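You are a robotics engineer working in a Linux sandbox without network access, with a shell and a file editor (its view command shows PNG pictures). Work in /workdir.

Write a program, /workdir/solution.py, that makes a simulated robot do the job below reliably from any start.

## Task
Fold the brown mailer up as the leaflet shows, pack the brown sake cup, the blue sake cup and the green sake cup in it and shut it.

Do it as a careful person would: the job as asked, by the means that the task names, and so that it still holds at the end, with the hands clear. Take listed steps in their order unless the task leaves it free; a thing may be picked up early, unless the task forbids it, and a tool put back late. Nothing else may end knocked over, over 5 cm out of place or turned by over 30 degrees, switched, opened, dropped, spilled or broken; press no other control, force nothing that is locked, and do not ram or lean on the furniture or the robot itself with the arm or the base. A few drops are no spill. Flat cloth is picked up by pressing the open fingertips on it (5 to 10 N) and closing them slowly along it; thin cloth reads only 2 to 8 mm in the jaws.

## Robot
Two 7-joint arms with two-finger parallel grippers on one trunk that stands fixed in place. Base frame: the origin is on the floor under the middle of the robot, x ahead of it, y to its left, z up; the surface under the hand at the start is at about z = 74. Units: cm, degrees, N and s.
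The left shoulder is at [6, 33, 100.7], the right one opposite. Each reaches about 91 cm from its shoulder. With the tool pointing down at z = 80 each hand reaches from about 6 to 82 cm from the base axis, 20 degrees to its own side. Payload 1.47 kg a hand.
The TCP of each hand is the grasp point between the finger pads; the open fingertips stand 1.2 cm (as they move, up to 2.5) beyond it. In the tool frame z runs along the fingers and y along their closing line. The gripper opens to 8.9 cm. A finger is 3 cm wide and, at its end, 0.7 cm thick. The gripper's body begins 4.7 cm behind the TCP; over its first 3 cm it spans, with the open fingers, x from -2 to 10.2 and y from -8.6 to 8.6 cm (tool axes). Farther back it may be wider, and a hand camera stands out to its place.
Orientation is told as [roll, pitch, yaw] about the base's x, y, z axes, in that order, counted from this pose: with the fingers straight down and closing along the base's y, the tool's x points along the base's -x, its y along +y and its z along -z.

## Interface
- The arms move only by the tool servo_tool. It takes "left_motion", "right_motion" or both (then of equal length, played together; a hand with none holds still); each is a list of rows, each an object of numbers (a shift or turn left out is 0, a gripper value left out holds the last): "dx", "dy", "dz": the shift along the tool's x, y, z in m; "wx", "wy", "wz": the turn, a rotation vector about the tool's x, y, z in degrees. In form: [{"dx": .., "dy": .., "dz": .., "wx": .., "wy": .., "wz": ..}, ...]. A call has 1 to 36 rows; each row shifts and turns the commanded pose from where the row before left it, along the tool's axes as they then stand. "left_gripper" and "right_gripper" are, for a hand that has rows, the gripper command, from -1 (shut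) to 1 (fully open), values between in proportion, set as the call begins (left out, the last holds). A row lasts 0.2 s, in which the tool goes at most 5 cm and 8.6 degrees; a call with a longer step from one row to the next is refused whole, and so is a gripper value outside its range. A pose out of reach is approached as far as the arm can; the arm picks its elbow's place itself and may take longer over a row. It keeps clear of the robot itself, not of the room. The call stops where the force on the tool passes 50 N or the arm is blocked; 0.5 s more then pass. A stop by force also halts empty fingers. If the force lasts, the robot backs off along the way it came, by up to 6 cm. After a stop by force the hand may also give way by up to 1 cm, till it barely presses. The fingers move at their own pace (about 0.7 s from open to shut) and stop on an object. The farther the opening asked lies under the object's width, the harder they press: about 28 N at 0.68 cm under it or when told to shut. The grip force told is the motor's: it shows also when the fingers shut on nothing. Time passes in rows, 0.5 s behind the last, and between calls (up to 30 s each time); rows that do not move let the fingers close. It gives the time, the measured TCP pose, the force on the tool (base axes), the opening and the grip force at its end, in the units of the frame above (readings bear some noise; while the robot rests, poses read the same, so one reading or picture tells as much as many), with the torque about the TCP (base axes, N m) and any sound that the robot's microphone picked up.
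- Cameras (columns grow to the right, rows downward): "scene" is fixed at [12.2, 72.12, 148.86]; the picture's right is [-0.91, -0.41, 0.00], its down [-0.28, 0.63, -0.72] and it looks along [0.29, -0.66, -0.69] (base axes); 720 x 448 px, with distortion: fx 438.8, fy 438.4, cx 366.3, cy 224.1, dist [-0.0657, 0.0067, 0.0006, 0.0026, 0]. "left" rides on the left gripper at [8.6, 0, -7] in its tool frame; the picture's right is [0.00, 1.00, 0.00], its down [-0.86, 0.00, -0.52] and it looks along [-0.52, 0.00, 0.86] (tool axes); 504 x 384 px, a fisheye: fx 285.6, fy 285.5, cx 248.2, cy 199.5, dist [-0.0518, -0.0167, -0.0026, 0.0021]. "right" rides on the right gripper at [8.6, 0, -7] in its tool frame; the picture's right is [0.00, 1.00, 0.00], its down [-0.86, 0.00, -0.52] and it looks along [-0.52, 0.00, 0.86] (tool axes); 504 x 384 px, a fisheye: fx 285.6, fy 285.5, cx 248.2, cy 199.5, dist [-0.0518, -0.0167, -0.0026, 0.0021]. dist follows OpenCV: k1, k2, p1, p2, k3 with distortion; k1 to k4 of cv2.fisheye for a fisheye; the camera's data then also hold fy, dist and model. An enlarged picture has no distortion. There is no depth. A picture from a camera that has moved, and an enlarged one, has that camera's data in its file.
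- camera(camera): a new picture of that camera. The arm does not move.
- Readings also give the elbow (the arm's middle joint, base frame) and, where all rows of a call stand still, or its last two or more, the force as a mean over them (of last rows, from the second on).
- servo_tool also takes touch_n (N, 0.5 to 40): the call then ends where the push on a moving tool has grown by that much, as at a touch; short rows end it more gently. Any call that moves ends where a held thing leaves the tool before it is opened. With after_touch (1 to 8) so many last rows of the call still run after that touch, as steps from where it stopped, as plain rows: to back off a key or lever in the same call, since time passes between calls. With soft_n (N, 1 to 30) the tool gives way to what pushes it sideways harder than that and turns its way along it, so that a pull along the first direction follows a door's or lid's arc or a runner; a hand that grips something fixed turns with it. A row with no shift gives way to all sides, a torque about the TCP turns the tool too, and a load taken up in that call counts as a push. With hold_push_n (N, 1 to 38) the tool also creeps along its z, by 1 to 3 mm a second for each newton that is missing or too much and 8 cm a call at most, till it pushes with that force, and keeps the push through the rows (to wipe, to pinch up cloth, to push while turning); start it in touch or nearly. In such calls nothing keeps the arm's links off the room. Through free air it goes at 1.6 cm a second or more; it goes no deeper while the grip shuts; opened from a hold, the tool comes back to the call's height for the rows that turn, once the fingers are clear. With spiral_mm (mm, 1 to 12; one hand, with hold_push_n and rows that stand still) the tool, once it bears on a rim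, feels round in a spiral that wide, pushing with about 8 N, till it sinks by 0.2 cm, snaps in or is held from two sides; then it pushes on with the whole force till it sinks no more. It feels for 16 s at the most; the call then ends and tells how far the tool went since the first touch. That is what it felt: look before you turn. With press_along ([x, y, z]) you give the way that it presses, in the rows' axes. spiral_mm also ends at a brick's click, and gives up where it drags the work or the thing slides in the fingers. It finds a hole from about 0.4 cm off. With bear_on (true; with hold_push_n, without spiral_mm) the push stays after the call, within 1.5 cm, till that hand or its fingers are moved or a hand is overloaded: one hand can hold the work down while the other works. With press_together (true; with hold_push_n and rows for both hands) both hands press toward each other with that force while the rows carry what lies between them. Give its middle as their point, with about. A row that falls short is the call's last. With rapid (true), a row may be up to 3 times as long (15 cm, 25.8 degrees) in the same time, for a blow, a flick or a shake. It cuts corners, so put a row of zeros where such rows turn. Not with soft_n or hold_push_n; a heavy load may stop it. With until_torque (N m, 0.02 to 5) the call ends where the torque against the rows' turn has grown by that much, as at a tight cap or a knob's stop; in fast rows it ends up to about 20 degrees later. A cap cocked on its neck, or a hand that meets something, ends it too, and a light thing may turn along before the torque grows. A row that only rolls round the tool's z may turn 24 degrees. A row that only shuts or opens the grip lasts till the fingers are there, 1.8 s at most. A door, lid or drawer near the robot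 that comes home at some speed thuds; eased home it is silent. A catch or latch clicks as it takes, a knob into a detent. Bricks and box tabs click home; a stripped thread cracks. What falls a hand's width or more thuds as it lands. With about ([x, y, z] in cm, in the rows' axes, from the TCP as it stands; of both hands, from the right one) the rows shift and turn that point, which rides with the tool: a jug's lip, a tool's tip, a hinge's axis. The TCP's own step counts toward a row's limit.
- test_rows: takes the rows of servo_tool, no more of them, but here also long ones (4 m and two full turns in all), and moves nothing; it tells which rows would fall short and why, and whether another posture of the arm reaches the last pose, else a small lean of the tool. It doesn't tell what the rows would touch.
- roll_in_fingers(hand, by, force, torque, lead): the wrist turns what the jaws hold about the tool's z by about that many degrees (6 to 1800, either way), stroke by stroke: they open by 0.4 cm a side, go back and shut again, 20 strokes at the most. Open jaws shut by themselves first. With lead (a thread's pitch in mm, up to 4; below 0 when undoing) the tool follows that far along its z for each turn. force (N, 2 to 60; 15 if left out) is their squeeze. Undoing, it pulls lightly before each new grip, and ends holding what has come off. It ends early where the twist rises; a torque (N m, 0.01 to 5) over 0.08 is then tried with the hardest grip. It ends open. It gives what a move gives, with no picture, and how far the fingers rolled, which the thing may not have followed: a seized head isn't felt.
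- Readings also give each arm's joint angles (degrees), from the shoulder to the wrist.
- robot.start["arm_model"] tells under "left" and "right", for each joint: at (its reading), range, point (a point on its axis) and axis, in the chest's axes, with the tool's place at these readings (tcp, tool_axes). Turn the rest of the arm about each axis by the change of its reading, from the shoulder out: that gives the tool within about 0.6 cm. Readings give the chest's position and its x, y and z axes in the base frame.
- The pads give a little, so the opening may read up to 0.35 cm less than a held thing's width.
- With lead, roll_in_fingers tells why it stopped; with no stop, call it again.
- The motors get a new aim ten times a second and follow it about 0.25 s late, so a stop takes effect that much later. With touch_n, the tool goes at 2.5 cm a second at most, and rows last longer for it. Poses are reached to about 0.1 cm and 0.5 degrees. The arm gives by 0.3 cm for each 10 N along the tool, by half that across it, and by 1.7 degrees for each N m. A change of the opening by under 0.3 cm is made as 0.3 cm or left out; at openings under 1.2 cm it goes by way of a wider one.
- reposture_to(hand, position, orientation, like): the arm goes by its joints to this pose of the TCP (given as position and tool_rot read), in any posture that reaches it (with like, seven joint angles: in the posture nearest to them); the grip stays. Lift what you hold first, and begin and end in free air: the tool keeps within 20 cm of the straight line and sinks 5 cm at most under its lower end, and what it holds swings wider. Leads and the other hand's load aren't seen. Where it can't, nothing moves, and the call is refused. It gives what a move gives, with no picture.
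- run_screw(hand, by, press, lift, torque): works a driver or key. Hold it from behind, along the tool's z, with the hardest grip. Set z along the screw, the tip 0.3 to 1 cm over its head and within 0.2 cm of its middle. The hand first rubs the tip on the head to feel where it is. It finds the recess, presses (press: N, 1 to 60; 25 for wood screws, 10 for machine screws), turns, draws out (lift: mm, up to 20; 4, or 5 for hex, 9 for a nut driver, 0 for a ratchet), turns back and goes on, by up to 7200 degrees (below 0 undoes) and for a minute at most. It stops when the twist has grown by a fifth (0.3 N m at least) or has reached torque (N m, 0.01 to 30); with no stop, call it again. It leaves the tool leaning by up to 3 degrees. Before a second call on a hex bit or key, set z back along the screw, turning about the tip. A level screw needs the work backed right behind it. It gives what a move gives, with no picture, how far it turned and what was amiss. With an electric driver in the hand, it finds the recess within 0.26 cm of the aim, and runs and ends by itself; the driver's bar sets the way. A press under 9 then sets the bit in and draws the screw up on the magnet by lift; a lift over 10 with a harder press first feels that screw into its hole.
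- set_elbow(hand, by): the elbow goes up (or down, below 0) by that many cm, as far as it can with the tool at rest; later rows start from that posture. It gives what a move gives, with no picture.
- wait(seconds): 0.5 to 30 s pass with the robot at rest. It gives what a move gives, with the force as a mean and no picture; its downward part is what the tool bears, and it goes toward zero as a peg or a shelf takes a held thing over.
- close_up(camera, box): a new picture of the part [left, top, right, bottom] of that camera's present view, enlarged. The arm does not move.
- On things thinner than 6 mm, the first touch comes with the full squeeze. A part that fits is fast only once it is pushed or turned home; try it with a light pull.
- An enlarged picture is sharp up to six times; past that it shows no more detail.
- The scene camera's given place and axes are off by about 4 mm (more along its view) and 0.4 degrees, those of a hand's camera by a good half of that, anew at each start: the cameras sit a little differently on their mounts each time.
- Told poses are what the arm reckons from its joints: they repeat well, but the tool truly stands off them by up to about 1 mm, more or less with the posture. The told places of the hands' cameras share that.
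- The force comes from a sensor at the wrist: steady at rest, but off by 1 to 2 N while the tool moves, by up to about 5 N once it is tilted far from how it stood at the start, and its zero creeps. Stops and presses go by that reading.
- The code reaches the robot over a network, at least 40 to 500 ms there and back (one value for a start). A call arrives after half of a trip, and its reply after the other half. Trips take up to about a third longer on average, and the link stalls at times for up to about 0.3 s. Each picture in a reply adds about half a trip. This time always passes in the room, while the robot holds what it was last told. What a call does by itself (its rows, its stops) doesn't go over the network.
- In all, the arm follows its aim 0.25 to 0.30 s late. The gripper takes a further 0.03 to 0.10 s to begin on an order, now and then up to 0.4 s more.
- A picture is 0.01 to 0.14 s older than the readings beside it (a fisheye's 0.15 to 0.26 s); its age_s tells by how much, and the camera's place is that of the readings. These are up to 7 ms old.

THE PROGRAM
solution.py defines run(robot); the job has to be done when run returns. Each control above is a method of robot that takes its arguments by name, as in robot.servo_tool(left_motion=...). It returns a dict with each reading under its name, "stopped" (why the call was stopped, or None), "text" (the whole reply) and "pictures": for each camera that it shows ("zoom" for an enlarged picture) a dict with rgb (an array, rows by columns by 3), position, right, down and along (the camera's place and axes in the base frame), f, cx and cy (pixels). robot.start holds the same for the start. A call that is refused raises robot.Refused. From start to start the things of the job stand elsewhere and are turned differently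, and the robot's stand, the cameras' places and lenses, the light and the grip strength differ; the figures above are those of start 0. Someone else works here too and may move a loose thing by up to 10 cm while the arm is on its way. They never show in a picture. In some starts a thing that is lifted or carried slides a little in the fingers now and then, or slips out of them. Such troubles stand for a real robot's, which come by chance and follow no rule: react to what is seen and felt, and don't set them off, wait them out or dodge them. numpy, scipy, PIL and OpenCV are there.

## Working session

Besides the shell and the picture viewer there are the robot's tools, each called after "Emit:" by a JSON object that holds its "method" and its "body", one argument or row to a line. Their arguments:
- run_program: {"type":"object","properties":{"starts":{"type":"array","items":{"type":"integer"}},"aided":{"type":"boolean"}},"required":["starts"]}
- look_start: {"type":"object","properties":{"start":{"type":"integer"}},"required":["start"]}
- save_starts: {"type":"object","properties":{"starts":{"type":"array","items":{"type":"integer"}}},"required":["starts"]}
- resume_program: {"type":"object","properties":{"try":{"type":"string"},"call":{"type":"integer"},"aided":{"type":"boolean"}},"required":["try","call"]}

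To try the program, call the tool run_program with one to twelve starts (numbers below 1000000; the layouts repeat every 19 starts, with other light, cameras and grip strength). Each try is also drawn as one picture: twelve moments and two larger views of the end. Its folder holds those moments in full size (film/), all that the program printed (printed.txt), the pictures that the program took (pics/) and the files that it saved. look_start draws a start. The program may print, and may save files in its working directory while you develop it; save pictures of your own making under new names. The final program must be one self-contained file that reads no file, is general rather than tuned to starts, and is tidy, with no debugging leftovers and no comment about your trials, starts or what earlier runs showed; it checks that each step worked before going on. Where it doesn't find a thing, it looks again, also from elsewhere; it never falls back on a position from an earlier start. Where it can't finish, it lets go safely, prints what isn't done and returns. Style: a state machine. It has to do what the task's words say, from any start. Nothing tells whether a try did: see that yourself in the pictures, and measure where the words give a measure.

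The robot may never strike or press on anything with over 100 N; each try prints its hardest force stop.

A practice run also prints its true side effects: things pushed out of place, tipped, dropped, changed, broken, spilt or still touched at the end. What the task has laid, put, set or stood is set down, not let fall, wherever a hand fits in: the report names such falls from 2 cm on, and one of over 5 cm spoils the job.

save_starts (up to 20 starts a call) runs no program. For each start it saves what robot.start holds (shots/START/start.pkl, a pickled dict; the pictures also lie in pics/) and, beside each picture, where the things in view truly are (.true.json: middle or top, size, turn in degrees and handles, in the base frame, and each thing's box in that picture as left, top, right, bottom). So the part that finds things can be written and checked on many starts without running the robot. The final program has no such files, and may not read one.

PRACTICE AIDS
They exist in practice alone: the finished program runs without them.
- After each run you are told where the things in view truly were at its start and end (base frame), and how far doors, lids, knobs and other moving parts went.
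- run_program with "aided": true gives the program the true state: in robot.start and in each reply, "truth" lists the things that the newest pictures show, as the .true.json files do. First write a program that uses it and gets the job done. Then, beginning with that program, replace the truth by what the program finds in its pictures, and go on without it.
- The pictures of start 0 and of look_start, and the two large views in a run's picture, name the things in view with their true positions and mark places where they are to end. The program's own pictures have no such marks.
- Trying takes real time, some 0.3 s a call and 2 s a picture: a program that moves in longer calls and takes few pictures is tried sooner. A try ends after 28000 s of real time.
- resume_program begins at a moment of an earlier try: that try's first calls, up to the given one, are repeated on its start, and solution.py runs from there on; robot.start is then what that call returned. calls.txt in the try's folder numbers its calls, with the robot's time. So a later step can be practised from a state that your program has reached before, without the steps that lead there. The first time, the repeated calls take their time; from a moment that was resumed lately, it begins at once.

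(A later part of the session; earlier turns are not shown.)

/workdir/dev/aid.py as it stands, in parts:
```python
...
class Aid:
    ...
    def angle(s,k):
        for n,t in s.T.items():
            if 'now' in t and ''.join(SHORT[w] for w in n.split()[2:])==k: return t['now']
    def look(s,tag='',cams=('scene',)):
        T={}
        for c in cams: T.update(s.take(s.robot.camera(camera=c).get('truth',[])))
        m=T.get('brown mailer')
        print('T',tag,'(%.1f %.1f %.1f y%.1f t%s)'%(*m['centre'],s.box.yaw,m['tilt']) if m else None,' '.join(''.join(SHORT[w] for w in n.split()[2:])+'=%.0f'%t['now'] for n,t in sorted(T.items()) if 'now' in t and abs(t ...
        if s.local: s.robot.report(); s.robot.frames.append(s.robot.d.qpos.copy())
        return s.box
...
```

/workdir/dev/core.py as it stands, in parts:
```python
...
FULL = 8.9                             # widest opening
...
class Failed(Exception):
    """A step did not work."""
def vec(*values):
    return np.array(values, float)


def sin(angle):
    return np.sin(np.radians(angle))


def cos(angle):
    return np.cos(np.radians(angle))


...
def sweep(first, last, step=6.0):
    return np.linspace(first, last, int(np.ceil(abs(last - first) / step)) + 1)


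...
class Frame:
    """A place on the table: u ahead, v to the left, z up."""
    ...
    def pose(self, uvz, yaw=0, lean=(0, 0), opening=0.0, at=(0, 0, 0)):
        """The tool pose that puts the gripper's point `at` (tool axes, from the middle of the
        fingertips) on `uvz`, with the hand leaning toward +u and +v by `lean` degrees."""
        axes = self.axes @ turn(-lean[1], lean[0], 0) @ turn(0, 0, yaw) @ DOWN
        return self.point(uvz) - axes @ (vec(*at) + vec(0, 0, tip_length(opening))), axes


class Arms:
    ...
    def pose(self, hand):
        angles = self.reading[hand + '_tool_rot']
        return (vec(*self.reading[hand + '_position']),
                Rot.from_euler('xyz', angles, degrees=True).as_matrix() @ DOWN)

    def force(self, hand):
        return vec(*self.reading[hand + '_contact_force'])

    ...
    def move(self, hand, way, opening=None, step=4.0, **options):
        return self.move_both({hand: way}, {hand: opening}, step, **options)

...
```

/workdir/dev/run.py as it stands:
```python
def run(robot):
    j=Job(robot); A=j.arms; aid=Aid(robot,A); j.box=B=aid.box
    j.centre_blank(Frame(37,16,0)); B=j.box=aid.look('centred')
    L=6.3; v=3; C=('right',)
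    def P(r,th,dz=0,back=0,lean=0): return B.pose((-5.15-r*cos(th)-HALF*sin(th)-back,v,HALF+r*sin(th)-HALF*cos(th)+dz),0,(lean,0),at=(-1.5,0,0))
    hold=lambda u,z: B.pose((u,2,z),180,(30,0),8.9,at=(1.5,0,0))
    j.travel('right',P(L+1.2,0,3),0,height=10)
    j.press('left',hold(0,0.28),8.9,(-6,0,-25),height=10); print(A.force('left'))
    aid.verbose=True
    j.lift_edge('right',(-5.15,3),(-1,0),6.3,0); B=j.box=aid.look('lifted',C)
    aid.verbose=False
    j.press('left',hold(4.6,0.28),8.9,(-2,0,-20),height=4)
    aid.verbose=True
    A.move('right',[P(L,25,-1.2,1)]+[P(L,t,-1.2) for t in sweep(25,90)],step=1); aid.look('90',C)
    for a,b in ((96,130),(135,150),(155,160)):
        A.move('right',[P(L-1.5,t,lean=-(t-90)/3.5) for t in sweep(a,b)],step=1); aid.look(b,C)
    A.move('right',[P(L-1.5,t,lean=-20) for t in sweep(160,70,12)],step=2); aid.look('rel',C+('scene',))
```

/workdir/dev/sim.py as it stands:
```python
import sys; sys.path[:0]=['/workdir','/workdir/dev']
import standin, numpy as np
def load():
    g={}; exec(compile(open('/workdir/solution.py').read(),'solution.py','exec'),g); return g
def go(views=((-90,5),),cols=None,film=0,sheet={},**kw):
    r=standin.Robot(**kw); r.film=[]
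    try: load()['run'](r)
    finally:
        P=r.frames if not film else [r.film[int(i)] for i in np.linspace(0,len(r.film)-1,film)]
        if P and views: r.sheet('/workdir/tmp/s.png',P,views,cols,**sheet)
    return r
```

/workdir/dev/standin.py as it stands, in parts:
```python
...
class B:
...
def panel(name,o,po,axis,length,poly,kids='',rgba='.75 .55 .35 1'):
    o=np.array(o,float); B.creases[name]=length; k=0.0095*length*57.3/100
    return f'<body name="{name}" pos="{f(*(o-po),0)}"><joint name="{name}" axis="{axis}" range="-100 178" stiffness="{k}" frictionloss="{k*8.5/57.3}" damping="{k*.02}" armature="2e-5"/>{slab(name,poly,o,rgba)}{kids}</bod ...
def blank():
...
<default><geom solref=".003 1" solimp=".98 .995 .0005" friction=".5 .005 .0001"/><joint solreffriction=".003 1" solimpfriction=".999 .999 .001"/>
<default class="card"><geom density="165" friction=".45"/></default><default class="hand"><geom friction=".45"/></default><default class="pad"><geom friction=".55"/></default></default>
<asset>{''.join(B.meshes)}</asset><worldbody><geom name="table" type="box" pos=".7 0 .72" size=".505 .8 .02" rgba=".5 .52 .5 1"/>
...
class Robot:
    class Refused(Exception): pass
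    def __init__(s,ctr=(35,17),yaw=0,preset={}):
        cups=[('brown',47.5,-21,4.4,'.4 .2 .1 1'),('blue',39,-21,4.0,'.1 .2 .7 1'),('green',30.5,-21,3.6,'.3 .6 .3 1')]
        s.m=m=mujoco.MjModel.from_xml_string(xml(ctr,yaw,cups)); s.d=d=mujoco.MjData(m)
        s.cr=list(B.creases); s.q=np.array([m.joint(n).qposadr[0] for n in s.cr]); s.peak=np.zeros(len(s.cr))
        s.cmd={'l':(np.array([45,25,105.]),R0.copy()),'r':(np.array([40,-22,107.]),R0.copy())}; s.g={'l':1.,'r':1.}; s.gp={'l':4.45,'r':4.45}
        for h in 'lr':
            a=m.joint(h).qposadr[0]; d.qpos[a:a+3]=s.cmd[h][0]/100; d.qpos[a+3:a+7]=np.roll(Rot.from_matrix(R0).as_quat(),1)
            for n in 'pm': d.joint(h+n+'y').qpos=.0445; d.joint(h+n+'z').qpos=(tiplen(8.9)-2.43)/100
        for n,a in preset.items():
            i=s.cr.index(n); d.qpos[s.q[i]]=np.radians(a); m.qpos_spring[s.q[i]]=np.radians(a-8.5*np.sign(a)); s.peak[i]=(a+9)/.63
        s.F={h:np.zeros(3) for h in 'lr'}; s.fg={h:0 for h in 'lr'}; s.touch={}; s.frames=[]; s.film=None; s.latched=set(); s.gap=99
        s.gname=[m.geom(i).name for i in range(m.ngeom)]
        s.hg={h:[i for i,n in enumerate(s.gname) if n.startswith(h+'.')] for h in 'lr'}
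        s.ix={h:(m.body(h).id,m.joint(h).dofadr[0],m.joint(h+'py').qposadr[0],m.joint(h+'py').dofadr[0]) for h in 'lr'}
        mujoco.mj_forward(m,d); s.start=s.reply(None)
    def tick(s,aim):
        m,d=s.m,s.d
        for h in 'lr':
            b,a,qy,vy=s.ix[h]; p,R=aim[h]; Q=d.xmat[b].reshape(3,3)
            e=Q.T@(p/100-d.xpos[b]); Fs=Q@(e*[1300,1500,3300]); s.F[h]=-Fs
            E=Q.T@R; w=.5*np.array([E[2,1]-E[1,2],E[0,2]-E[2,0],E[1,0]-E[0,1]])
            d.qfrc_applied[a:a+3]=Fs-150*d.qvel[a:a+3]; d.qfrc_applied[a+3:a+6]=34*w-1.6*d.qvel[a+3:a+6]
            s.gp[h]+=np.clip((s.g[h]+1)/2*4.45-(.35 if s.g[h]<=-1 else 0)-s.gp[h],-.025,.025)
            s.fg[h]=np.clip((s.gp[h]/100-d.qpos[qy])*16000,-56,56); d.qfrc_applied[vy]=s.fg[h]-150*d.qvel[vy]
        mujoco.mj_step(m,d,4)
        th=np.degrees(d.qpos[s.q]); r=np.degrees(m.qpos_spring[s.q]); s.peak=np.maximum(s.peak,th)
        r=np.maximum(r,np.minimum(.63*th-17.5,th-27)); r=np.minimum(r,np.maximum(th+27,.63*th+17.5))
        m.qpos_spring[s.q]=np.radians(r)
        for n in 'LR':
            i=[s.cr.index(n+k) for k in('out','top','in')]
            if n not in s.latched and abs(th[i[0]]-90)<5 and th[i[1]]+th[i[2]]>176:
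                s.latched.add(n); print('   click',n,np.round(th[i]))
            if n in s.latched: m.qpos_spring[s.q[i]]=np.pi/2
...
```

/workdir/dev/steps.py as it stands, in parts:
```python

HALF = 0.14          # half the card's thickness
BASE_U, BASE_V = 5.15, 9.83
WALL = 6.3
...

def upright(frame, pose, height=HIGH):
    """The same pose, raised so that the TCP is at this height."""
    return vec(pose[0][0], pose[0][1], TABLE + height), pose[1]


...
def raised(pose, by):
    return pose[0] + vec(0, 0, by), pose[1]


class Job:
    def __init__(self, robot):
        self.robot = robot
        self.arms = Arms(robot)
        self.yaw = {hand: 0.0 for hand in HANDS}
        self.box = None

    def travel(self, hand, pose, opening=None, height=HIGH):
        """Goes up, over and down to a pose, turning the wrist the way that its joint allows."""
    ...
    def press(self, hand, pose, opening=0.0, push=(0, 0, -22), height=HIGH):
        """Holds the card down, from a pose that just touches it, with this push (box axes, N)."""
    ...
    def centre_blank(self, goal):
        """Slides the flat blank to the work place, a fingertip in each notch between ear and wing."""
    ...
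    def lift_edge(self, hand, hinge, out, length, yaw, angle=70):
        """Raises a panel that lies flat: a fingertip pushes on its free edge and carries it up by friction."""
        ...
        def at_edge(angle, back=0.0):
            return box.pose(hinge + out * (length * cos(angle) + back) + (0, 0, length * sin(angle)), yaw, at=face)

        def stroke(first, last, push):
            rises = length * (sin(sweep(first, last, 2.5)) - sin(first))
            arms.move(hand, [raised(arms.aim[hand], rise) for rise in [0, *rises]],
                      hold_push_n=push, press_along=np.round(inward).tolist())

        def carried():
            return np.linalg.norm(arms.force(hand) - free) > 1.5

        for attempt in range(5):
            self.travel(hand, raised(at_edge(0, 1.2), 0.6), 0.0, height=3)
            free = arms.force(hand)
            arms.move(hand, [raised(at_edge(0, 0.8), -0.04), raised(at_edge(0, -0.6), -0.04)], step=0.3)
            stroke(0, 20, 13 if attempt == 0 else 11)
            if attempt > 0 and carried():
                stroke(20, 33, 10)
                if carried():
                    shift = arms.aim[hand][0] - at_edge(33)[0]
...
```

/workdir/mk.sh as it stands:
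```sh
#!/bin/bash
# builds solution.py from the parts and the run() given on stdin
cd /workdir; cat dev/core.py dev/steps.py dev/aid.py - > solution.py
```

Emit:
{"method": "run_program", "body": {
  "starts": [0],
  "aided": true
}}

```text
start 0: the program ran to its end; ended at 69 s after 37 calls; force stops 0; side effects: cup box is still touched; picture: runs/019_start0/film.png
truly, at the start (base frame, cm): brown mailer middle [34.2, 15.7, 74.1], turned -75.0 degrees; sake cup middle [47.5, -21.8, 76.8], turned -96.0 degrees; brown mailer inside top [34.6, 15.8, 74.3], turned -75.0 degrees; sake cup middle [39.0, -20.9, 76.8], turned -96.0 degrees; sake cup middle [30.6, -19.9, 76.8], turned -96.0 degrees; brown mailer right back ear middle [45.1, 6.4, 74.1], turned to 0.0 degrees (shut 90.0, open 0.0); brown mailer back wall middle [42.2, 17.8, 74.1], turned to -0.0 degrees (shut 90.0, open 0.0); brown mailer right lid wing middle [52.9, 9.3, 74.1], turned to 0.0 degrees (shut 90.0, open 0.0); brown mailer lid middle [50.1, 19.9, 74.1], turned to -0.0 degrees (shut 90.0, open 0.0); brown mailer right outer wall middle [37.6, 3.1, 74.1], turned to -0.0 degrees (shut 90.0, open 0.0); order board middle [39.0, -20.9, 74.4], turned -96.0 degrees; brown mailer right wall top middle [38.5, -0.3, 74.1], turned to -0.0 degrees (shut 90.0, open 0.0); brown mailer right inner wall middle [39.4, -3.5, 74.1], turned to -0.0 degrees (shut 90.0, open 0.0); brown mailer tuck flap middle [57.6, 22.0, 74.1], turned to -0.0 degrees (shut 90.0, open 0.0); brown mailer right front ear middle [29.4, 2.2, 74.1], turned to -0.0 degrees (shut 90.0, open 0.0); brown mailer front wall middle [26.2, 13.5, 74.1], turned to 0.0 degrees (shut 90.0, open 0.0)
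truly, at the end (base frame, cm): brown mailer middle [36.8, 15.1, 74.1], turned -88.0 degrees; sake cup middle [47.5, -21.8, 76.8], turned -96.0 degrees; brown mailer inside top [37.2, 15.2, 74.3], turned -88.0 degrees; sake cup middle [39.0, -20.9, 76.8], turned -96.0 degrees; sake cup middle [30.6, -19.9, 76.8], turned -96.0 degrees; brown mailer back wall middle [45.2, 15.4, 74.2], turned to 0.0 degrees (shut 90.0, open 0.0); brown mailer front wall middle [31.2, 15.0, 77.2], turned to 80.9 degrees (shut 90.0, open 0.0); brown mailer left front ear middle [30.2, 26.6, 77.0], turned to -18.3 degrees (shut 90.0, open 0.0); brown mailer left back ear middle [44.6, 27.1, 74.2], turned to 0.0 degrees (shut 90.0, open 0.0); brown mailer left outer wall middle [36.4, 28.1, 74.2], turned to 0.1 degrees (shut 90.0, open 0.0); brown mailer lid middle [53.3, 15.7, 74.2], turned to -0.0 degrees (shut 90.0, open 0.0); brown mailer right back ear middle [45.3, 3.7, 74.2], turned to 0.0 degrees (shut 90.0, open 0.0); brown mailer right front ear middle [30.9, 3.3, 77.0], turned to -18.3 degrees (shut 90.0, open 0.0); brown mailer left wall top middle [36.3, 31.6, 74.2], turned to 0.0 degrees (shut 90.0, open 0.0); brown mailer left lid wing middle [52.9, 26.7, 74.2], turned to 0.0 degrees (shut 90.0, open 0.0); brown mailer right outer wall middle [37.2, 2.2, 74.2], turned to 0.1 degrees (shut 90.0, open 0.0)
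truly, parts that move: brown mailer right back ear turns from 90 (shut) to 0 (open) degrees: 0 at the start, 0 to 0 on the way, 0 at the end; brown mailer back wall turns from 90 (shut) to 0 (open) degrees: -0 at the start, -0 to 3.4 on the way, 0 at the end; brown mailer right lid wing turns from 90 (shut) to 0 (open) degrees: 0 at the start, 0 to 0 on the way, 0 at the end; brown mailer lid turns from 90 (shut) to 0 (open) degrees: -0 at the start, -0 to -0 on the way, -0 at the end; brown mailer right outer wall turns from 90 (shut) to 0 (open) degrees: -0 at the start, -0 to 0.6 on the way, 0.1 at the end; brown mailer right wall top turns from 90 (shut) to 0 (open) degrees: -0 at the start, -0 to -0 on the way, 0 at the end; brown mailer right inner wall turns from 90 (shut) to 0 (open) degrees: -0 at the start, -0 to -0 on the way, 0 at the end; brown mailer tuck flap turns from 90 (shut) to 0 (open) degrees: -0 at the start, -0 to -0 on the way, 0 at the end
T centred (37.0 15.1 74.2 y2.0 t0) 
  l 31.7 [-1.33  2.01  0.98] F [ 5.3  1.1 22.6] e1.3/1 o 8.92 
[ 5.3  1.3 22.6]
  r 33.0 [-14.25   2.91   0.56] F [0.2 0.2 0.3] e0.1/0 o 0.0 
  r 35.2 [-12.96   2.9   -0.02] F [-7.6 -2.7  3. ] e0.6/1 o 0.0 
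  r 37.9 [-12.71   2.91   1.75] F [-11.3  -0.6  -1.7] e0.5/1 o 0.0 
  r 39.0 [-14.25   2.97   2.07] F [ 0.2 -0.   0. ] e1.0/1 o 0.0 
  r 40.3 [-14.15   3.01   0.53] F [ 0.1 -0.  -0.1] e0.1/0 o 0.0 
  r 42.6 [-12.99   2.99  -0.01] F [-8.3 -0.3  2.3] e0.6/0 o 0.0 
  r 45.3 [-12.7    3.02   1.8 ] F [-9.1 -0.1 -1.8] e0.4/1 o 0.0 
  r 47.6 [-12.09   3.01   3.22] F [-6.1  0.1 -1.1] e0.6/0 o 0.0 
  r 49.9 [-9.27  2.99  5.82] F [-4.   0.   0.6] e0.2/0 o 0.0 
  r 51.3 [-14.76   2.95   5.79] F [0.3 0.1 0. ] e0.4/0 o 0.0 
T lifted (37.0 15.1 74.1 y2.0 t0) f=31
  r 60.7 [-6.97  3.09  5.41] F [-4.  -0.3  1.1] e0.3/0 o 0.0 
T 90 (36.8 15.1 74.5 y2.0 t3) b=3 f=88
  r 63.0 [-3.55  3.12  3.8 ] F [-3.5  0.1  0.8] e0.3/0 o 0.0 
T 130 (36.8 15.1 74.3 y2.0 t2) b=2 f=130
  r 64.7 [-2.72  3.18  2.75] F [-8.7 -3.5  7.2] e0.7/0 o 0.0 
T 150 (36.8 15.1 74.1 y2.0 t0) f=143 Lfe=-17 Rfe=-17
  r 66.0 [-2.36  3.2   2.27] F [-10.8  -7.1  14.4] e1.0/0 o 0.0 
T 160 (36.8 15.1 74.1 y2.0 t0) f=149 Lfe=-33 Rfe=-33
  r 68.7 [-8.04  3.01  4.09] F [ 0.5 -0.1  0.1] e0.1/0 o 0.0 
T rel (36.8 15.1 74.1 y2.0 t0) f=81 Lfe=-18 Rfe=-18
```

```bash
cd /workdir
cat >> dev/steps.py <<'EOF'

    def fold_front_wall(self):
        box = self.box

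        def behind(angle, back=0.0):
            tip = WALL * heading(angle) - 1.3 * heading(max(angle, 90)) + HALF * heading(angle - 90)
            return box.pose((-BASE_U - tip[0] - back, 0, HALF + tip[1]), 0, (-max(0, angle - 90) / 3, 0), at=(-1.5, 0, 0))

        self.travel('right', behind(30, 2.5), 0.0, height=10)
        self.press('left', box.pose((2.2, 0, CARD), 180, (30, 0), FULL, (1.5, 0, 0)), FULL, (-6, 0, -25), height=10)
        self.lift_edge('right', (-BASE_U, 2.8), (-1, 0), WALL, 0)
        self.travel('right', behind(25, 1.5), height=3)
        self.arms.move('right', [behind(a) for a in sweep(25, 139)], step=1.0)
        self.note('f peak')
        self.arms.move('right', [behind(a) for a in sweep(130, 70, 15)] + [behind(70, 2)], step=2.0)
        self.lift_off('left')

    def lift_off(self, hand, by=3.0):
        self.arms.move(hand, [raised(self.arms.aim[hand], by)], step=2.0)

    def lift_flap(self):
        box = self.box
        self.travel('left', box.pose((14, 12, 14), 270, (0, 35)), 3.0, height=14)
        self.travel('right', box.pose((28.6, -1, 12), 0), 0.0, height=14)
        self.press('left', box.pose((14.2, 1, CARD), 270, (0, 35), 3.0, (1.5, 0, 0)), 3.0, (6, 0, -25), height=3)
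        self.lift_edge('right', (FLAP_U, -1), (1, 0), FLAP, 0)
        self.lift_off('left')

    def lid_pose(self, angle, flap, back=0.0):
        """The right fingertip behind the tuck flap's edge, with the back wall at this angle."""
        bend = min(6.0, angle)
        lean = np.interp(angle, (0, 50), (12, 0))
        way = angle + bend + flap
        tip = (WALL * heading(angle) + LID * heading(angle + bend) + FLAP * heading(way)
               - 1.6 * heading(max(way, 90 - lean)) + HALF * heading(way - 90))
        return self.box.pose((BASE_U + tip[0] + back, -1, HALF + tip[1]), 0, (lean, 0), at=(1.5, 0, 0))

    def raise_back_wall(self):
        box = self.box
        self.press('left', box.pose((0, 4, CARD), 270, (0, 30), 6.0, (1.5, 0, 0)), 6.0, (0, 0, -20), height=9)
        self.travel('right', self.lid_pose(0, 30, 1.0), height=4)
        way = [self.lid_pose(0, 30), self.lid_pose(0, 40)]
        way += [self.lid_pose(a, np.interp(a, (0, 10, 40), (45, 50, 40))) for a in sweep(2, 70, 4)]
        self.arms.move('right', way, step=1.5)
        self.note('b 70')
        self.arms.move('right', [self.lid_pose(a, 32) for a in sweep(65, 30)] + [self.lid_pose(30, 30, 3)], step=3)
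        self.lift_off('left', 9)

    def fold_back_wall(self):
        box = self.box
        self.press('left', box.pose((0, 18.3, CARD), 270, (0, 25), 7.4, (1.5, 0, 0)), 7.4, (0, 0, -24), height=10)
        self.arms.move('right', [self.lid_pose(a, 36) for a in sweep(28, 138)], step=2.0)
        self.note('b peak')
        self.arms.move('right', [self.lid_pose(a, 30) for a in sweep(130, 66, 8)] + [self.lid_pose(66, 30, 2)], step=3)
        self.lift_off('left')
EOF
python3 - <<'EOF'
s=open('/workdir/dev/steps.py').read()
s=s.replace("HALF = 0.14 ","CARD = 0.28\nLID, FLAP, FLAP_U = 9.95, 5.7, 21.41\nHALF = 0.14 ")
s=s.replace("def upright(","def heading(angle):\n    return vec(cos(angle), sin(angle))\n\n\ndef upright(")
s=s.replace("        self.box = None\n","        self.box = None\n        self.note = lambda *a: None\n")
open('/workdir/dev/steps.py','w').write(s)
EOF
./mk.sh <<'EOF'
def run(robot):
    j=Job(robot); A=j.arms; aid=Aid(robot,A); j.box=aid.box
    C=('right','scene')
    def note(tag): print('   F',np.round(A.force('right'),1),'t',A.reading['time_s']); return aid.look(tag,C)
    j.note=note
    j.centre_blank(Frame(35,16,0)); j.box=note('centred')
    for step in (j.fold_front_wall,j.lift_flap,j.raise_back_wall,j.fold_back_wall):
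        step(); j.box=note(step.__name__)
EOF
python3 -c "
import sys; sys.path.insert(0,'dev')
import sim; sim.go(ctr=(31,19),yaw=-30,cols=4,views=((-110,15),),sheet=dict(fov=50))" | cut -c1-250
```

```text
   F [-0.  0. -0.] t 18.4
T centred (35.1 16.7 74.1 y-1.6 t0) 
   touch: l.padm|table=13.4 r.padm|table=33.0 l.padp|table=13.1 r.padm|Rlidw=2.3 r.padp|table=9.8 l.padm|Lbe=3.0 l.padp|Llidw=2.1 | gap 10.0
   F [-4.3  0.   5.6] t 50.4
T f peak (35.2 16.7 74.1 y-1.7 t0) f=135 Lfe=-6 Rfe=-6
   touch: l.padp|base=12.2 l.padm|base=12.2 r.padp|table=8.1 r.padm|table=12.4 r.padp|f=5.8 r.padm|f=6.3 | gap 2.0
   F [ 0. -0.  0.] t 52.9
T fold_front_wall (35.2 16.7 74.1 y-1.7 t0) f=76 Lfe=-6 Rfe=-6
   touch: l.padp|base=10.5 l.padm|base=20.4 r.padp|f=2.1 r.padm|f=3.8 | gap 2.0
  l 62.3 [14.22 -0.3   1.13] F [-6.1  4.  21.5] e1.0/0 o 3.01 
  l 62.8 [14.24 -0.3   1.14] F [-5.7 -0.3 21.9] e1.2/0 o 3.02 
  l 63.3 [14.26 -0.31  1.14] F [-5.7  1.  24.8] e1.3/0 o 3.02 
  r 76.7 [26.92 -1.    3.13] F [ 3.9 -0.   2.1] e1.0/0 o -0.0 
   F [-0.  0.  0.] t 80.6
T lift_flap (35.1 16.7 74.1 y-1.8 t0) f=74 Lfe=-6 Rfe=-6 tuck=35
   touch: l.padp|lid=16.3 l.padm|lid=10.9 r.padp|table=8.1 r.padm|table=9.5 r.padp|tuck=6.1 r.padm|tuck=6.1 | gap 0.6
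   F [ 0.3 -0.  -0. ] t 91.1
T b 70 (35.2 16.7 74.1 y-1.9 t0) f=59 Lfe=-6 Rfe=-6 tuck=34
   touch: l.knucklem|f=20.5 l.padp|base=12.6 l.padm|base=10.9 r.padp|tuck=0.7 r.padm|tuck=0.2 | gap 3.3
   F [-0.  0. -0.] t 94.5
T raise_back_wall (35.2 16.7 74.1 y-1.9 t0) f=59 Lfe=-6 Rfe=-6 tuck=34
   touch: l.padp|base=9.5 l.padm|base=8.8 l.knucklem|f=0.3 | gap 9.2
   F [ 0.2 -0.   0. ] t 103.7
T b peak (35.2 16.7 74.1 y-1.9 t0) f=59 Lfe=-6 Rfe=-6 tuck=33
   touch: l.padp|Lin=13.2 l.padm|Lin=13.2 | gap 10.0
   F [-0.  0. -0.] t 107.0
T fold_back_wall (35.2 16.7 74.1 y-1.9 t0) f=59 Lfe=-5 Rfe=-5 tuck=33
   touch: l.padp|Lin=13.2 l.padm|Lin=13.2 | gap 10.0
```

View /workdir/tmp/s.png

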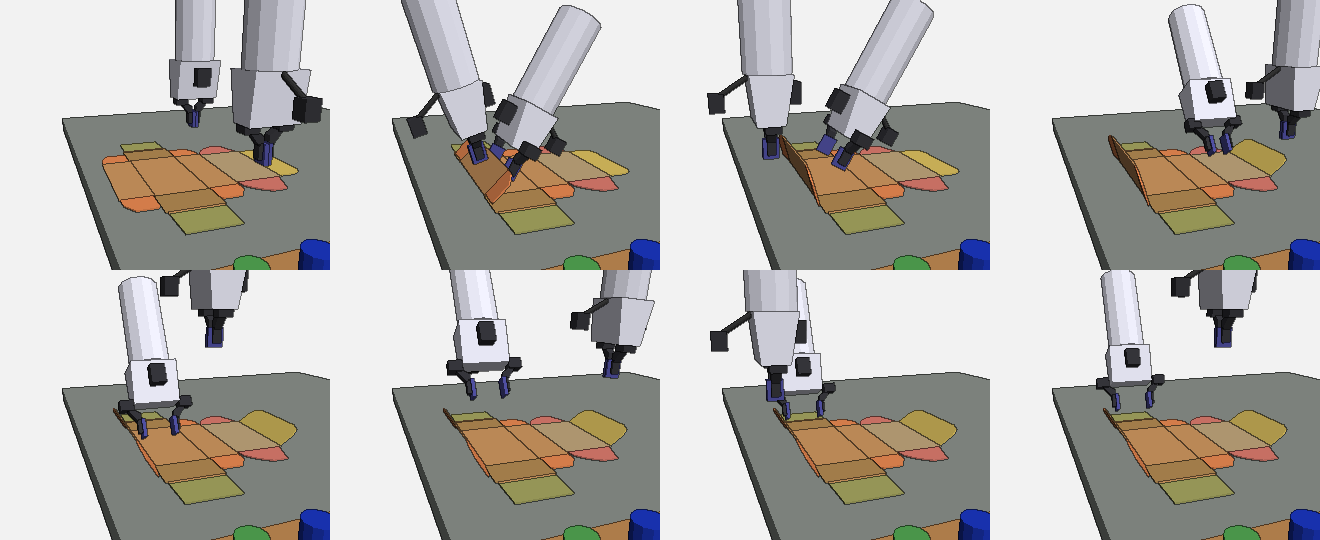

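```bash
cd /workdir && python3 - <<'EOF'
s=open('dev/standin.py').read()
a=s.index("        r=np.maximum(r,np.minimum(.63");b=s.index("        for n in 'LR':")
s=s[:a]+'''        s.dmg=np.maximum(s.dmg,abs(th)); p=np.maximum(s.dmg,14); M=s.len*(1.45-.0038*(p-14))*s.stiff
        st=np.maximum(.62*p-11.,.03*p); k=.76*M/(p-st); fr=.12*M; el=.88*M/k
        r=np.clip(r,th-el,th+np.maximum(el*.45,np.minimum(el,14)))
        m.qpos_spring[s.q]=np.radians(r); m.jnt_stiffness[s.jn]=k*.573; m.dof_frictionloss[s.dof]=fr/100*np.clip(s.dmg/14,.3,1)
'''+s[b:]
s=s.replace("preset={}):","preset={},stiff=1.0):\n        s.stiff=stiff")
s=s.replace("s.peak=np.zeros(len(s.cr))","s.peak=np.zeros(len(s.cr)); s.dmg=s.peak.copy(); s.jn=[m.joint(n).id for n in s.cr]; s.dof=m.jnt_dofadr[s.jn]; s.len=np.array([B.creases[n]*(1 if n in('f','b','lid','tuck') else .8) for n in s.cr])")
s=s.replace("m.qpos_spring[s.q[i]]=np.radians(a-8.5*np.sign(a)); s.peak[i]=(a+9)/.63","p=(abs(a)+11)/.62; s.dmg[i]=p; m.qpos_spring[s.q[i]]=np.radians(a-.15*(p-abs(a))*np.sign(a))")
s=s.replace('friction=".55"','friction=".5"').replace('damping="{k*.02}"','damping="{k*.04}"')
open('dev/standin.py','w').write(s)
s=open('dev/steps.py').read()
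s=s.replace("box.pose((0, 4, CARD), 270, (0, 30), 6.0, (1.5, 0, 0)), 6.0,","box.pose((0.3, 3, CARD), 270, (0, 30), 2.0, (1.5, 0, 0)), 2.0,")
s=s.replace("- 1.6 * heading(max(way, 90 - lean))","- np.interp(way, (30, 60), (1.5, 2.3)) * heading(max(way, 90 - lean))")
s=s.replace("self.lid_pose(0, 40)]","self.lid_pose(0, 40), self.lid_pose(0, 48)]").replace("(0, 10, 40), (45, 50, 40)","(0, 10, 50), (52, 56, 48)")
s=s.replace("self.lid_pose(a, 36) for","self.lid_pose(a, 42) for")
s=s.replace("(14.2, 1, CARD)","(13.8, 2, CARD)").replace("(1, 0), FLAP, 0)","(1, 0), FLAP, 0, 62)")
open('dev/steps.py','w').write(s)
s=open('solution.py').read()
open('dev/run.py','w').write(s[s.index('def run(robot):'):])
EOF
./mk.sh < dev/run.py; python3 -c "
import sys; sys.path.insert(0,'dev')
import sim; sim.go(ctr=(31,19),yaw=-30,cols=4,views=((-110,15),),sheet=dict(fov=50))" | cut -c1-250
```

```text
   F [-0.  0. -0.] t 18.4
T centred (35.1 16.7 74.1 y-1.6 t0) 
   touch: l.padp|table=23.5 r.padm|Rlidw=2.1 l.padm|table=13.8 l.padp|Llidw=2.0 l.padm|Lbe=2.3 r.padm|table=27.2 | gap 10.0
  r 41.6 [-10.64   2.8    3.39] F [-0.1 -0.  -0. ] e2.0/0 o -0.0 
  r 49.8 [-10.64   2.8    3.39] F [-0.1 -0.  -0. ] e1.9/0 o -0.0 
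  r 58.0 [-10.59   2.8    3.39] F [-0.1 -0.  -0. ] e1.9/0 o -0.0 
  r 66.2 [-10.51   2.8    3.39] F [-0.1 -0.  -0. ] e2.0/0 o -0.0 Traceback (most recent call last):
  File "<string>", line 3, in <module>
    import sim; sim.go(ctr=(31,19),yaw=-30,cols=4,views=((-110,15),),sheet=dict(fov=50))
                ~~~~~~^^^^^^^^^^^^^^^^^^^^^^^^^^^^^^^^^^^^^^^^^^^^^^^^^^^^^^^^^^^^^^^^^^
  File "/workdir/dev/sim.py", line 7, in go
    try: load()['run'](r)
         ~~~~~~~~~~~~~^^^
  File "solution.py", line 362, in run
    step(); j.box=note(step.__name__)
    ~~~~^^
  File "solution.py", line 285, in fold_front_wall
    self.lift_edge('right', (-BASE_U, 2.8), (-1, 0), WALL, 0)
    ~~~~~~~~~~~~~~^^^^^^^^^^^^^^^^^^^^^^^^^^^^^^^^^^^^^^^^^^^
  File "solution.py", line 274, in lift_edge
    raise Failed('the edge slips off the fingertip')
Failed: the edge slips off the fingertip
```

```bash
cd /workdir && cat > tmp/t.py <<'EOF'
import sys; sys.path.insert(0,'dev')
import sim, numpy as np
import standin
r=standin.Robot(ctr=(35,16)); r.film=[]
try: sim.load()['run'](r)
except Exception as e: print(e)
i=r.cr.index('f'); a=r.m.joint('r').qposadr[0]
n=0
for q in r.film:
    th=np.degrees(q[r.q[i]]); z=q[a+2]*100-74-2.43
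    if th>.5 and n<45: n+=1; print('%.1f/%.2f'%(th,6.3*np.sin(np.radians(th))+q[2]*100-74.14-z),end=' ')
EOF
python3 tmp/t.py | tail -2
```

```text
the edge slips off the fingertip
1.5/0.00 4.0/-0.00 6.4/-0.00 8.8/-0.01 11.2/-0.01 13.6/-0.01 16.1/-0.02 18.6/-0.02 1.4/0.00 3.9/-0.00 6.4/-0.00 8.9/-0.00 11.3/-0.01 13.8/-0.01 16.2/-0.01 18.5/-0.02 18.8/-0.06 18.8/-0.07 19.6/-0.14 1.4/0.00 3.9/-0.00 6.4/-0.00 8.9/-0.00 11.3/-0.01 13.8/-0.01 16.2/-0.01 18.5/-0.02 19.0/-0.05 19.0/-0.05 19.8/-0.12 8.4/-1.57 1.4/0.00 3.9/-0.00 6.4/-0.00 8.9/-0.00 11.3/-0.01 13.7/-0.01 16.1/-0.02 18.4/-0.03 18.9/-0.06 18.9/-0.07 19.8/-0.12 0.9/-2.39 1.4/0.00 3.9/-0.00 
```

```bash
cd /workdir && python3 - <<'EOF'
s=open('dev/steps.py').read()
a=s.index("        for attempt in range(5):");b=s.index("    def fold_front_wall")
s=s[:a]+'''        def follow(first, last, ease):
            shift = arms.aim[hand][0] - at_edge(first)[0]
            way = [at_edge(a, ease * (a - first) / (last - first)) for a in sweep(first, last, 5)]
            arms.move(hand, [(place + shift, axes) for place, axes in way], step=0.6)

        for attempt, push in enumerate((13, 11, 15, 12, 16, 12)):
            self.travel(hand, raised(at_edge(0, 1.2), 0.6), 0.0, height=3)
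            free = arms.force(hand)
            arms.move(hand, [raised(at_edge(0, 0.8), -0.04), raised(at_edge(0, -0.6), -0.04)], step=0.3)
            stroke(0, 21, push)
            done = False
            if attempt % 2 == 0 and carried():
                follow(21, 8, 0.4)
            elif carried():
                stroke(21, 33, 10)
                if carried():
                    follow(33, angle, 0.5)
                    done = carried()
            place, axes = arms.aim[hand]
            away = max(2.0, (at_edge(0, 2.2)[0] - place) @ box.axes @ out)
            arms.move(hand, [(place + box.axes @ out * away, axes)], step=1.0)
            arms.aim[hand] = arms.pose(hand)
            if done:
                return
        raise Failed('the edge slips off the fingertip')

'''+s[b:]
open('dev/steps.py','w').write(s)
EOF
./mk.sh < dev/run.py; python3 -c "
import sys; sys.path.insert(0,'dev')
import sim; sim.go(ctr=(31,19),yaw=-30,cols=4,views=((-110,15),),sheet=dict(fov=50))" | cut -c1-250 | grep -v "^  [lr] "
```

```text
   F [-0.  0. -0.] t 18.4
T centred (35.1 16.7 74.1 y-1.6 t0) 
   touch: l.padp|table=23.5 r.padm|Rlidw=2.1 l.padm|table=13.8 l.padp|Llidw=2.0 l.padm|Lbe=2.3 r.padm|table=27.2 | gap 10.0
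   F [-4.7  0.   6.1] t 52.4
T f peak (35.2 16.7 74.1 y-1.8 t0) f=135 Lfe=-4 Rfe=-4
   touch: l.padp|base=14.5 l.padm|base=14.4 r.padp|table=8.8 r.padm|table=9.6 r.padp|f=5.9 r.padm|f=7.1 | gap 2.1
   F [ 0. -0.  0.] t 54.8
T fold_front_wall (35.2 16.7 74.1 y-1.8 t0) f=72
   touch: l.padp|base=10.6 l.padm|base=10.6 r.padp|f=2.0 r.padm|f=4.4 | gap 2.0
   F [-0.  0. -0.] t 102.2
T lift_flap (35.1 16.8 74.1 y-2.1 t0) f=69 tuck=40
   touch: l.padp|lid=16.3 l.padm|lid=11.4 r.padp|table=8.9 r.padm|table=12.2 r.padp|tuck=6.4 r.padm|tuck=6.1 | gap 1.6
   F [ 1.9 -0.1  1.7] t 112.1
T b 70 (35.1 16.8 74.1 y-2.1 t0) b=61 f=69 lid=13 tuck=58
   touch: l.padp|base=9.5 l.padm|base=9.2 r.padp|tuck=1.1 r.padm|tuck=1.5 | gap 4.2
   F [-0.  0. -0.] t 115.6
T raise_back_wall (35.5 16.8 76.1 y-2.1 t22) b=22 f=68 tuck=40
   touch: l.padp|base=9.8 l.padm|base=9.1 r.padp|tuck=1.0 r.padm|tuck=1.1 | gap 8.1
   F [ 0.2 -0.   0. ] t 124.4
T b peak (35.1 16.8 74.1 y-2.1 t0) b=19 f=68 tuck=39
   touch: l.padm|Lin=13.4 l.padp|Lin=13.0 | gap 10.0
   F [-0.  0. -0.] t 127.6
T fold_back_wall (35.2 16.8 75.3 y-2.0 t13) b=19 f=67 tuck=39
   touch: l.padp|Lin=12.9 l.padm|Lin=13.4 | gap 10.0
```

```bash
cd /workdir && python3 - <<'EOF'
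s=open('dev/steps.py').read()
a=s.index("    def raise_back_wall")
s=s[:a]+'''    def fold_back_wall(self):
        box = self.box
        self.press('left', box.pose((0, 17.6, CARD), 270, (0, 22), 7.4, (1.5, 0, 0)), 7.4, (0, 0, -24), height=10)
        self.travel('right', self.lid_pose(0, 25, 1.0), height=4)
        way = [self.lid_pose(0, flap) for flap in (25, 35, 45)]
        way += [self.lid_pose(a, np.interp(a, (0, 10, 50), (50, 55, 48))) for a in sweep(2, 30, 4)]
        self.arms.move('right', way, step=1.5)
        self.note('b 30')
        self.arms.move('right', [self.lid_pose(a, np.interp(a, (30, 90), (52, 42))) for a in sweep(34, 90)], step=2.0)
        self.note('b 90')
        self.arms.move('right', [self.lid_pose(a, 42) for a in sweep(95, 138)], step=2.0)
        self.note('b peak')
        self.arms.move('right', [self.lid_pose(a, 30) for a in sweep(130, 62, 8)] + [self.lid_pose(62, 30, 2)], step=3)
        self.lift_off('left')
'''
s=s.replace("(BASE_U + tip[0] + back, -1, HALF","(BASE_U + tip[0] + back, 4, HALF")
open('dev/steps.py','w').write(s)
EOF
sed -i 's/j.raise_back_wall,//' dev/run.py; ./mk.sh < dev/run.py; python3 -c "
import sys; sys.path.insert(0,'dev')
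import sim; sim.go(ctr=(31,19),yaw=-30,cols=4,views=((-150,15),),sheet=dict(fov=55))" | cut -c1-250 | grep -v "^  [lr] " | tail -12
```

```text
   F [ 2.2 -0.5 -0.1] t 110.4
T b 30 (34.9 16.7 74.2 y-2.6 t0) b=22 f=69 lid=13 tuck=55
   touch: l.padp|Lin=13.8 l.padm|Lin=13.8 r.padp|tuck=1.6 r.padm|tuck=0.9 | gap 3.8
   F [1.5 0.2 0.8] t 112.9
T b 90 (34.7 16.7 74.1 y-3.1 t0) b=79 f=69 lid=13 tuck=58
   touch: r.padp|tuck=2.3 l.padp|Lin=13.1 l.padm|Lin=12.2 | gap 10.0
   F [-0.5  1.1  2. ] t 115.0
T b peak (34.7 16.7 74.1 y-3.1 t0) b=114 f=68 lid=39 tuck=51
   touch: r.padp|tuck=2.7 l.padp|Lin=12.7 l.padm|Lin=12.6 r.padm|tuck=4.1 | gap 8.6
   F [-0.  0. -0.] t 118.5
T fold_back_wall (34.7 16.7 74.1 y-3.1 t0) b=55 f=68 lid=12 tuck=41
   touch: r.padm|tuck=1.8 l.padp|Lin=12.7 l.padm|Lin=12.6 r.padp|tuck=1.2 | gap 9.0
```

```bash
cd /workdir && python3 - <<'EOF'
s=open('dev/steps.py').read()
a=s.index("    def lid_pose")
s=s[:a]+'''    def fold_back_wall(self):
        """Hooks the tuck flap, swings lid and back wall up, and slides down to bend the wall past upright."""
        box, arms = self.box, self.arms

        def finger(tip, lean, out):
            return box.pose((BASE_U + tip[0], 4, HALF + tip[1]), -270, (lean, 0), at=(0, out, 0))

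        def chain(angle, flap, reach):
            """The point on the outer face of wall, lid and flap, this far from the back crease."""
            bends = np.cumsum([angle, min(6.0, angle), flap])
            runs = np.clip([reach, reach - WALL, reach - WALL - LID], 0, [WALL, LID, FLAP])
            return runs @ heading(bends).T + HALF * heading(bends[runs > 0][-1] - 90), bends[-1]

        def hook(angle, flap, back=0.0):
            edge, way = chain(angle, flap, WALL + LID + FLAP)
            lean = np.interp(angle, (0, 50), (14, 0))
            depth = np.interp(way, (30, 60), (1.6, 2.4))
            return finger(edge - depth * heading(max(way, 90 - lean)) + (back, 0), lean, np.interp(way, (90, 130), (1.4, 0.7)))

        def push(angle, reach, lean):
            return finger(chain(angle, 35, reach)[0], lean, 0.8)

        self.press('left', box.pose((0, 17.6, CARD), 270, (0, 22), 7.4, (1.5, 0, 0)), 7.4, (0, 0, -24), height=10)
        self.travel('right', hook(0, 25, 1.0), height=6)
        way = [hook(0, flap) for flap in (25, 35, 45)]
        way += [hook(a, np.interp(a, (0, 10, 30, 90), (50, 55, 52, 42))) for a in sweep(2, 100, 4)]
        arms.move('right', way[:11], step=1.5)
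        self.note('b 30')
        arms.move('right', way[11:], step=2.0)
        self.note('b 100')
        slide = [push(104, 18, 8), push(108, 16, 16), push(112, 11, 24), push(116, 5.2, 24)]
        arms.move('right', slide, step=2.0)
        self.note('b slide')
        arms.move('right', [push(a, 5.2, 140 - a) for a in sweep(120, 140, 4)], step=1.0)
        self.note('b peak')
        arms.move('right', [push(128, 5.2, 14)] + slide[::-1] + [hook(a, 32) for a in sweep(98, 60, 8)] + [hook(60, 32, 2)], step=3)
        self.lift_off('left')
'''
open('dev/steps.py','w').write(s)
EOF
./mk.sh < dev/run.py; python3 -c "
import sys; sys.path.insert(0,'dev')
import sim; sim.go(ctr=(31,19),yaw=-30,cols=3,views=((-100,10),),sheet=dict(fov=55))" | cut -c1-250 | grep -v "^  [lr] " | tail -15
```

```text
   F [ 1.8 -0.4 -0.4] t 113.6
T b 30 (34.9 16.7 74.2 y-2.7 t0) b=22 f=69 lid=13 tuck=54
   touch: l.padp|Lin=13.8 l.padm|Lin=13.8 r.ribp|tuck=2.0 | gap 3.8
   F [1.  0.4 1. ] t 117.5
T b 100 (34.6 16.7 74.1 y-3.3 t0) b=89 f=68 lid=13 tuck=57
   touch: r.ribp|tuck=2.0 l.padp|Lin=13.6 l.padm|Lin=12.8 r.padp|tuck=2.4 | gap 10.0
   F [-16.    0.7  22.5] t 119.6
T b slide (34.8 16.7 74.1 y-2.9 t0) f=68 lid=126 tuck=119
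   touch: r.padp|tuck=3.4 l.padp|Lin=12.5 l.padm|Lin=12.7 r.padm|tuck=7.1 r.ribm|tuck=11.5 r.linkm|tuck=24.1 | gap 6.8
   F [-1.5  0.1  1.9] t 121.2
T b peak (35.0 16.6 74.1 y-2.5 t0) b=5 f=68 lid=117 tuck=119
   touch: r.linkm|tuck=33.0 r.ribm|tuck=6.0 l.padp|Lin=12.4 l.padm|Lin=12.9 | gap 4.9
   F [-0.  0.  0.] t 125.4
T fold_back_wall (35.0 16.6 74.1 y-2.4 t0) b=20 f=68 lid=68 tuck=66
   touch: r.ribm|tuck=3.1 l.padp|Lin=12.9 l.padm|Lin=13.0 r.knucklem|lid=11.9 r.linkm|tuck=13.3 | gap 5.0
```

```bash
cd /workdir && python3 - <<'EOF'
s=open('dev/steps.py').read()
a=s.index("    def fold_back_wall")
s=s[:a]+'''    def fold_back_wall(self):
        """Swings lid and back wall up by the tuck flap, then bends the wall past upright."""
        box, arms = self.box, self.arms

        def chain(angle, flap, reach):
            """The point on the outer face of wall, lid and flap this far from the back crease, and its slope."""
            bends = np.cumsum([angle, min(7.0, angle), flap])
            runs = np.clip([reach, reach - WALL, reach - WALL - LID], 0, [WALL, LID, FLAP])
            slope = bends[runs > 0][-1]
            return runs @ heading(bends).T + HALF * heading(slope - 90), slope

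        def hook(angle, flap, back=0.0):
            edge, slope = chain(angle, flap, WALL + LID + FLAP)
            lean = np.interp(angle, (0, 50), (12, 0))
            tip = edge - np.interp(slope, (30, 60), (1.5, 2.4)) * heading(max(slope, 90 - lean))
            return box.pose((BASE_U + tip[0] + back, 4, HALF + tip[1]), 0, (lean, 0), at=(1.5, 0, 0))

        def push(angle, reach, lean):
            tip = chain(angle, 0, reach)[0]
            return box.pose((BASE_U + tip[0], 4, HALF + tip[1]), -180, (lean, 0), at=(-1.5, 0, 0))

        self.press('left', box.pose((0, 17.6, CARD), 270, (0, 22), 7.4, (1.5, 0, 0)), 7.4, (0, 0, -24), height=10)
        self.travel('right', hook(0, 25, 1.0), height=6)
        way = [hook(0, flap) for flap in (25, 35, 45)]
        way += [hook(a, np.interp(a, (0, 10, 30, 90), (50, 55, 52, 45))) for a in sweep(2, 102, 4)]
        arms.move('right', way[:11], step=1.5)
        self.note('b 30')
        arms.move('right', way[11:], step=2.0)
        self.note('b 100')
        arms.move('right', [hook(a, 35) for a in sweep(95, 40, 8)] + [hook(40, 35, 3)], step=3)
        self.note('b rel')
        self.travel('right', box.pose((21, 4, 9.5), -180, (20, 0), at=(-1.5, 0, 0)), height=16)
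        swing = [push(a, 13, 20) for a in sweep(50, 104, 8)] + [push(108, 9, 20), push(113, 5.2, 15)]
        arms.move('right', swing, step=2.0)
        self.note('b slide')
        arms.move('right', [push(a, 5.2, 10) for a in sweep(118, 141, 4)], step=1.0)
        self.note('b peak')
        arms.move('right', [push(126, 5.2, 10)] + swing[:0:-1], step=3)
        self.lift_off('left')
'''
open('dev/steps.py','w').write(s)
EOF
./mk.sh < dev/run.py; python3 -c "
import sys; sys.path.insert(0,'dev')
import sim; sim.go(ctr=(31,19),yaw=-30,cols=5,views=((-100,10),),sheet=dict(fov=55,W=260,H=240))" | cut -c1-250 | grep -v "^  [lr] " | tail -12
```

```text
   F [-0.3  0.   0. ] t 116.6
T b rel (34.7 16.7 74.1 y-3.3 t0) b=41 f=68 tuck=41
   touch: r.padp|tuck=2.6 l.padp|Lin=12.7 l.padm|Lin=12.6 | gap 10.0
   F [ 2.1 -0.2  2.2] t 123.7
T b slide (34.5 16.7 74.1 y-3.7 t0) b=107 f=68 lid=2 tuck=39
   touch: l.padp|Lin=12.9 l.padm|Lin=12.6 r.padm|tuck=1.7 r.padm|lid=4.6 r.padm|b=6.4 | gap 6.0
   F [ 4.  -0.   5.9] t 125.4
T b peak (34.5 16.7 74.1 y-3.8 t0) b=134 f=68 Lbe=-3 Rbe=-3 tuck=39
   touch: r.padm|b=6.7 l.padp|Lin=12.6 l.padm|Lin=12.4 | gap 5.3
   F [-0.  0.  0.] t 128.8
T fold_back_wall (34.4 16.7 74.1 y-4.1 t0) b=68 f=68 lid=2 tuck=38
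   touch: r.padm|b=5.2 l.padp|Lin=12.7 l.padm|Lin=12.5 r.padm|lid=3.7 | gap 5.4
```

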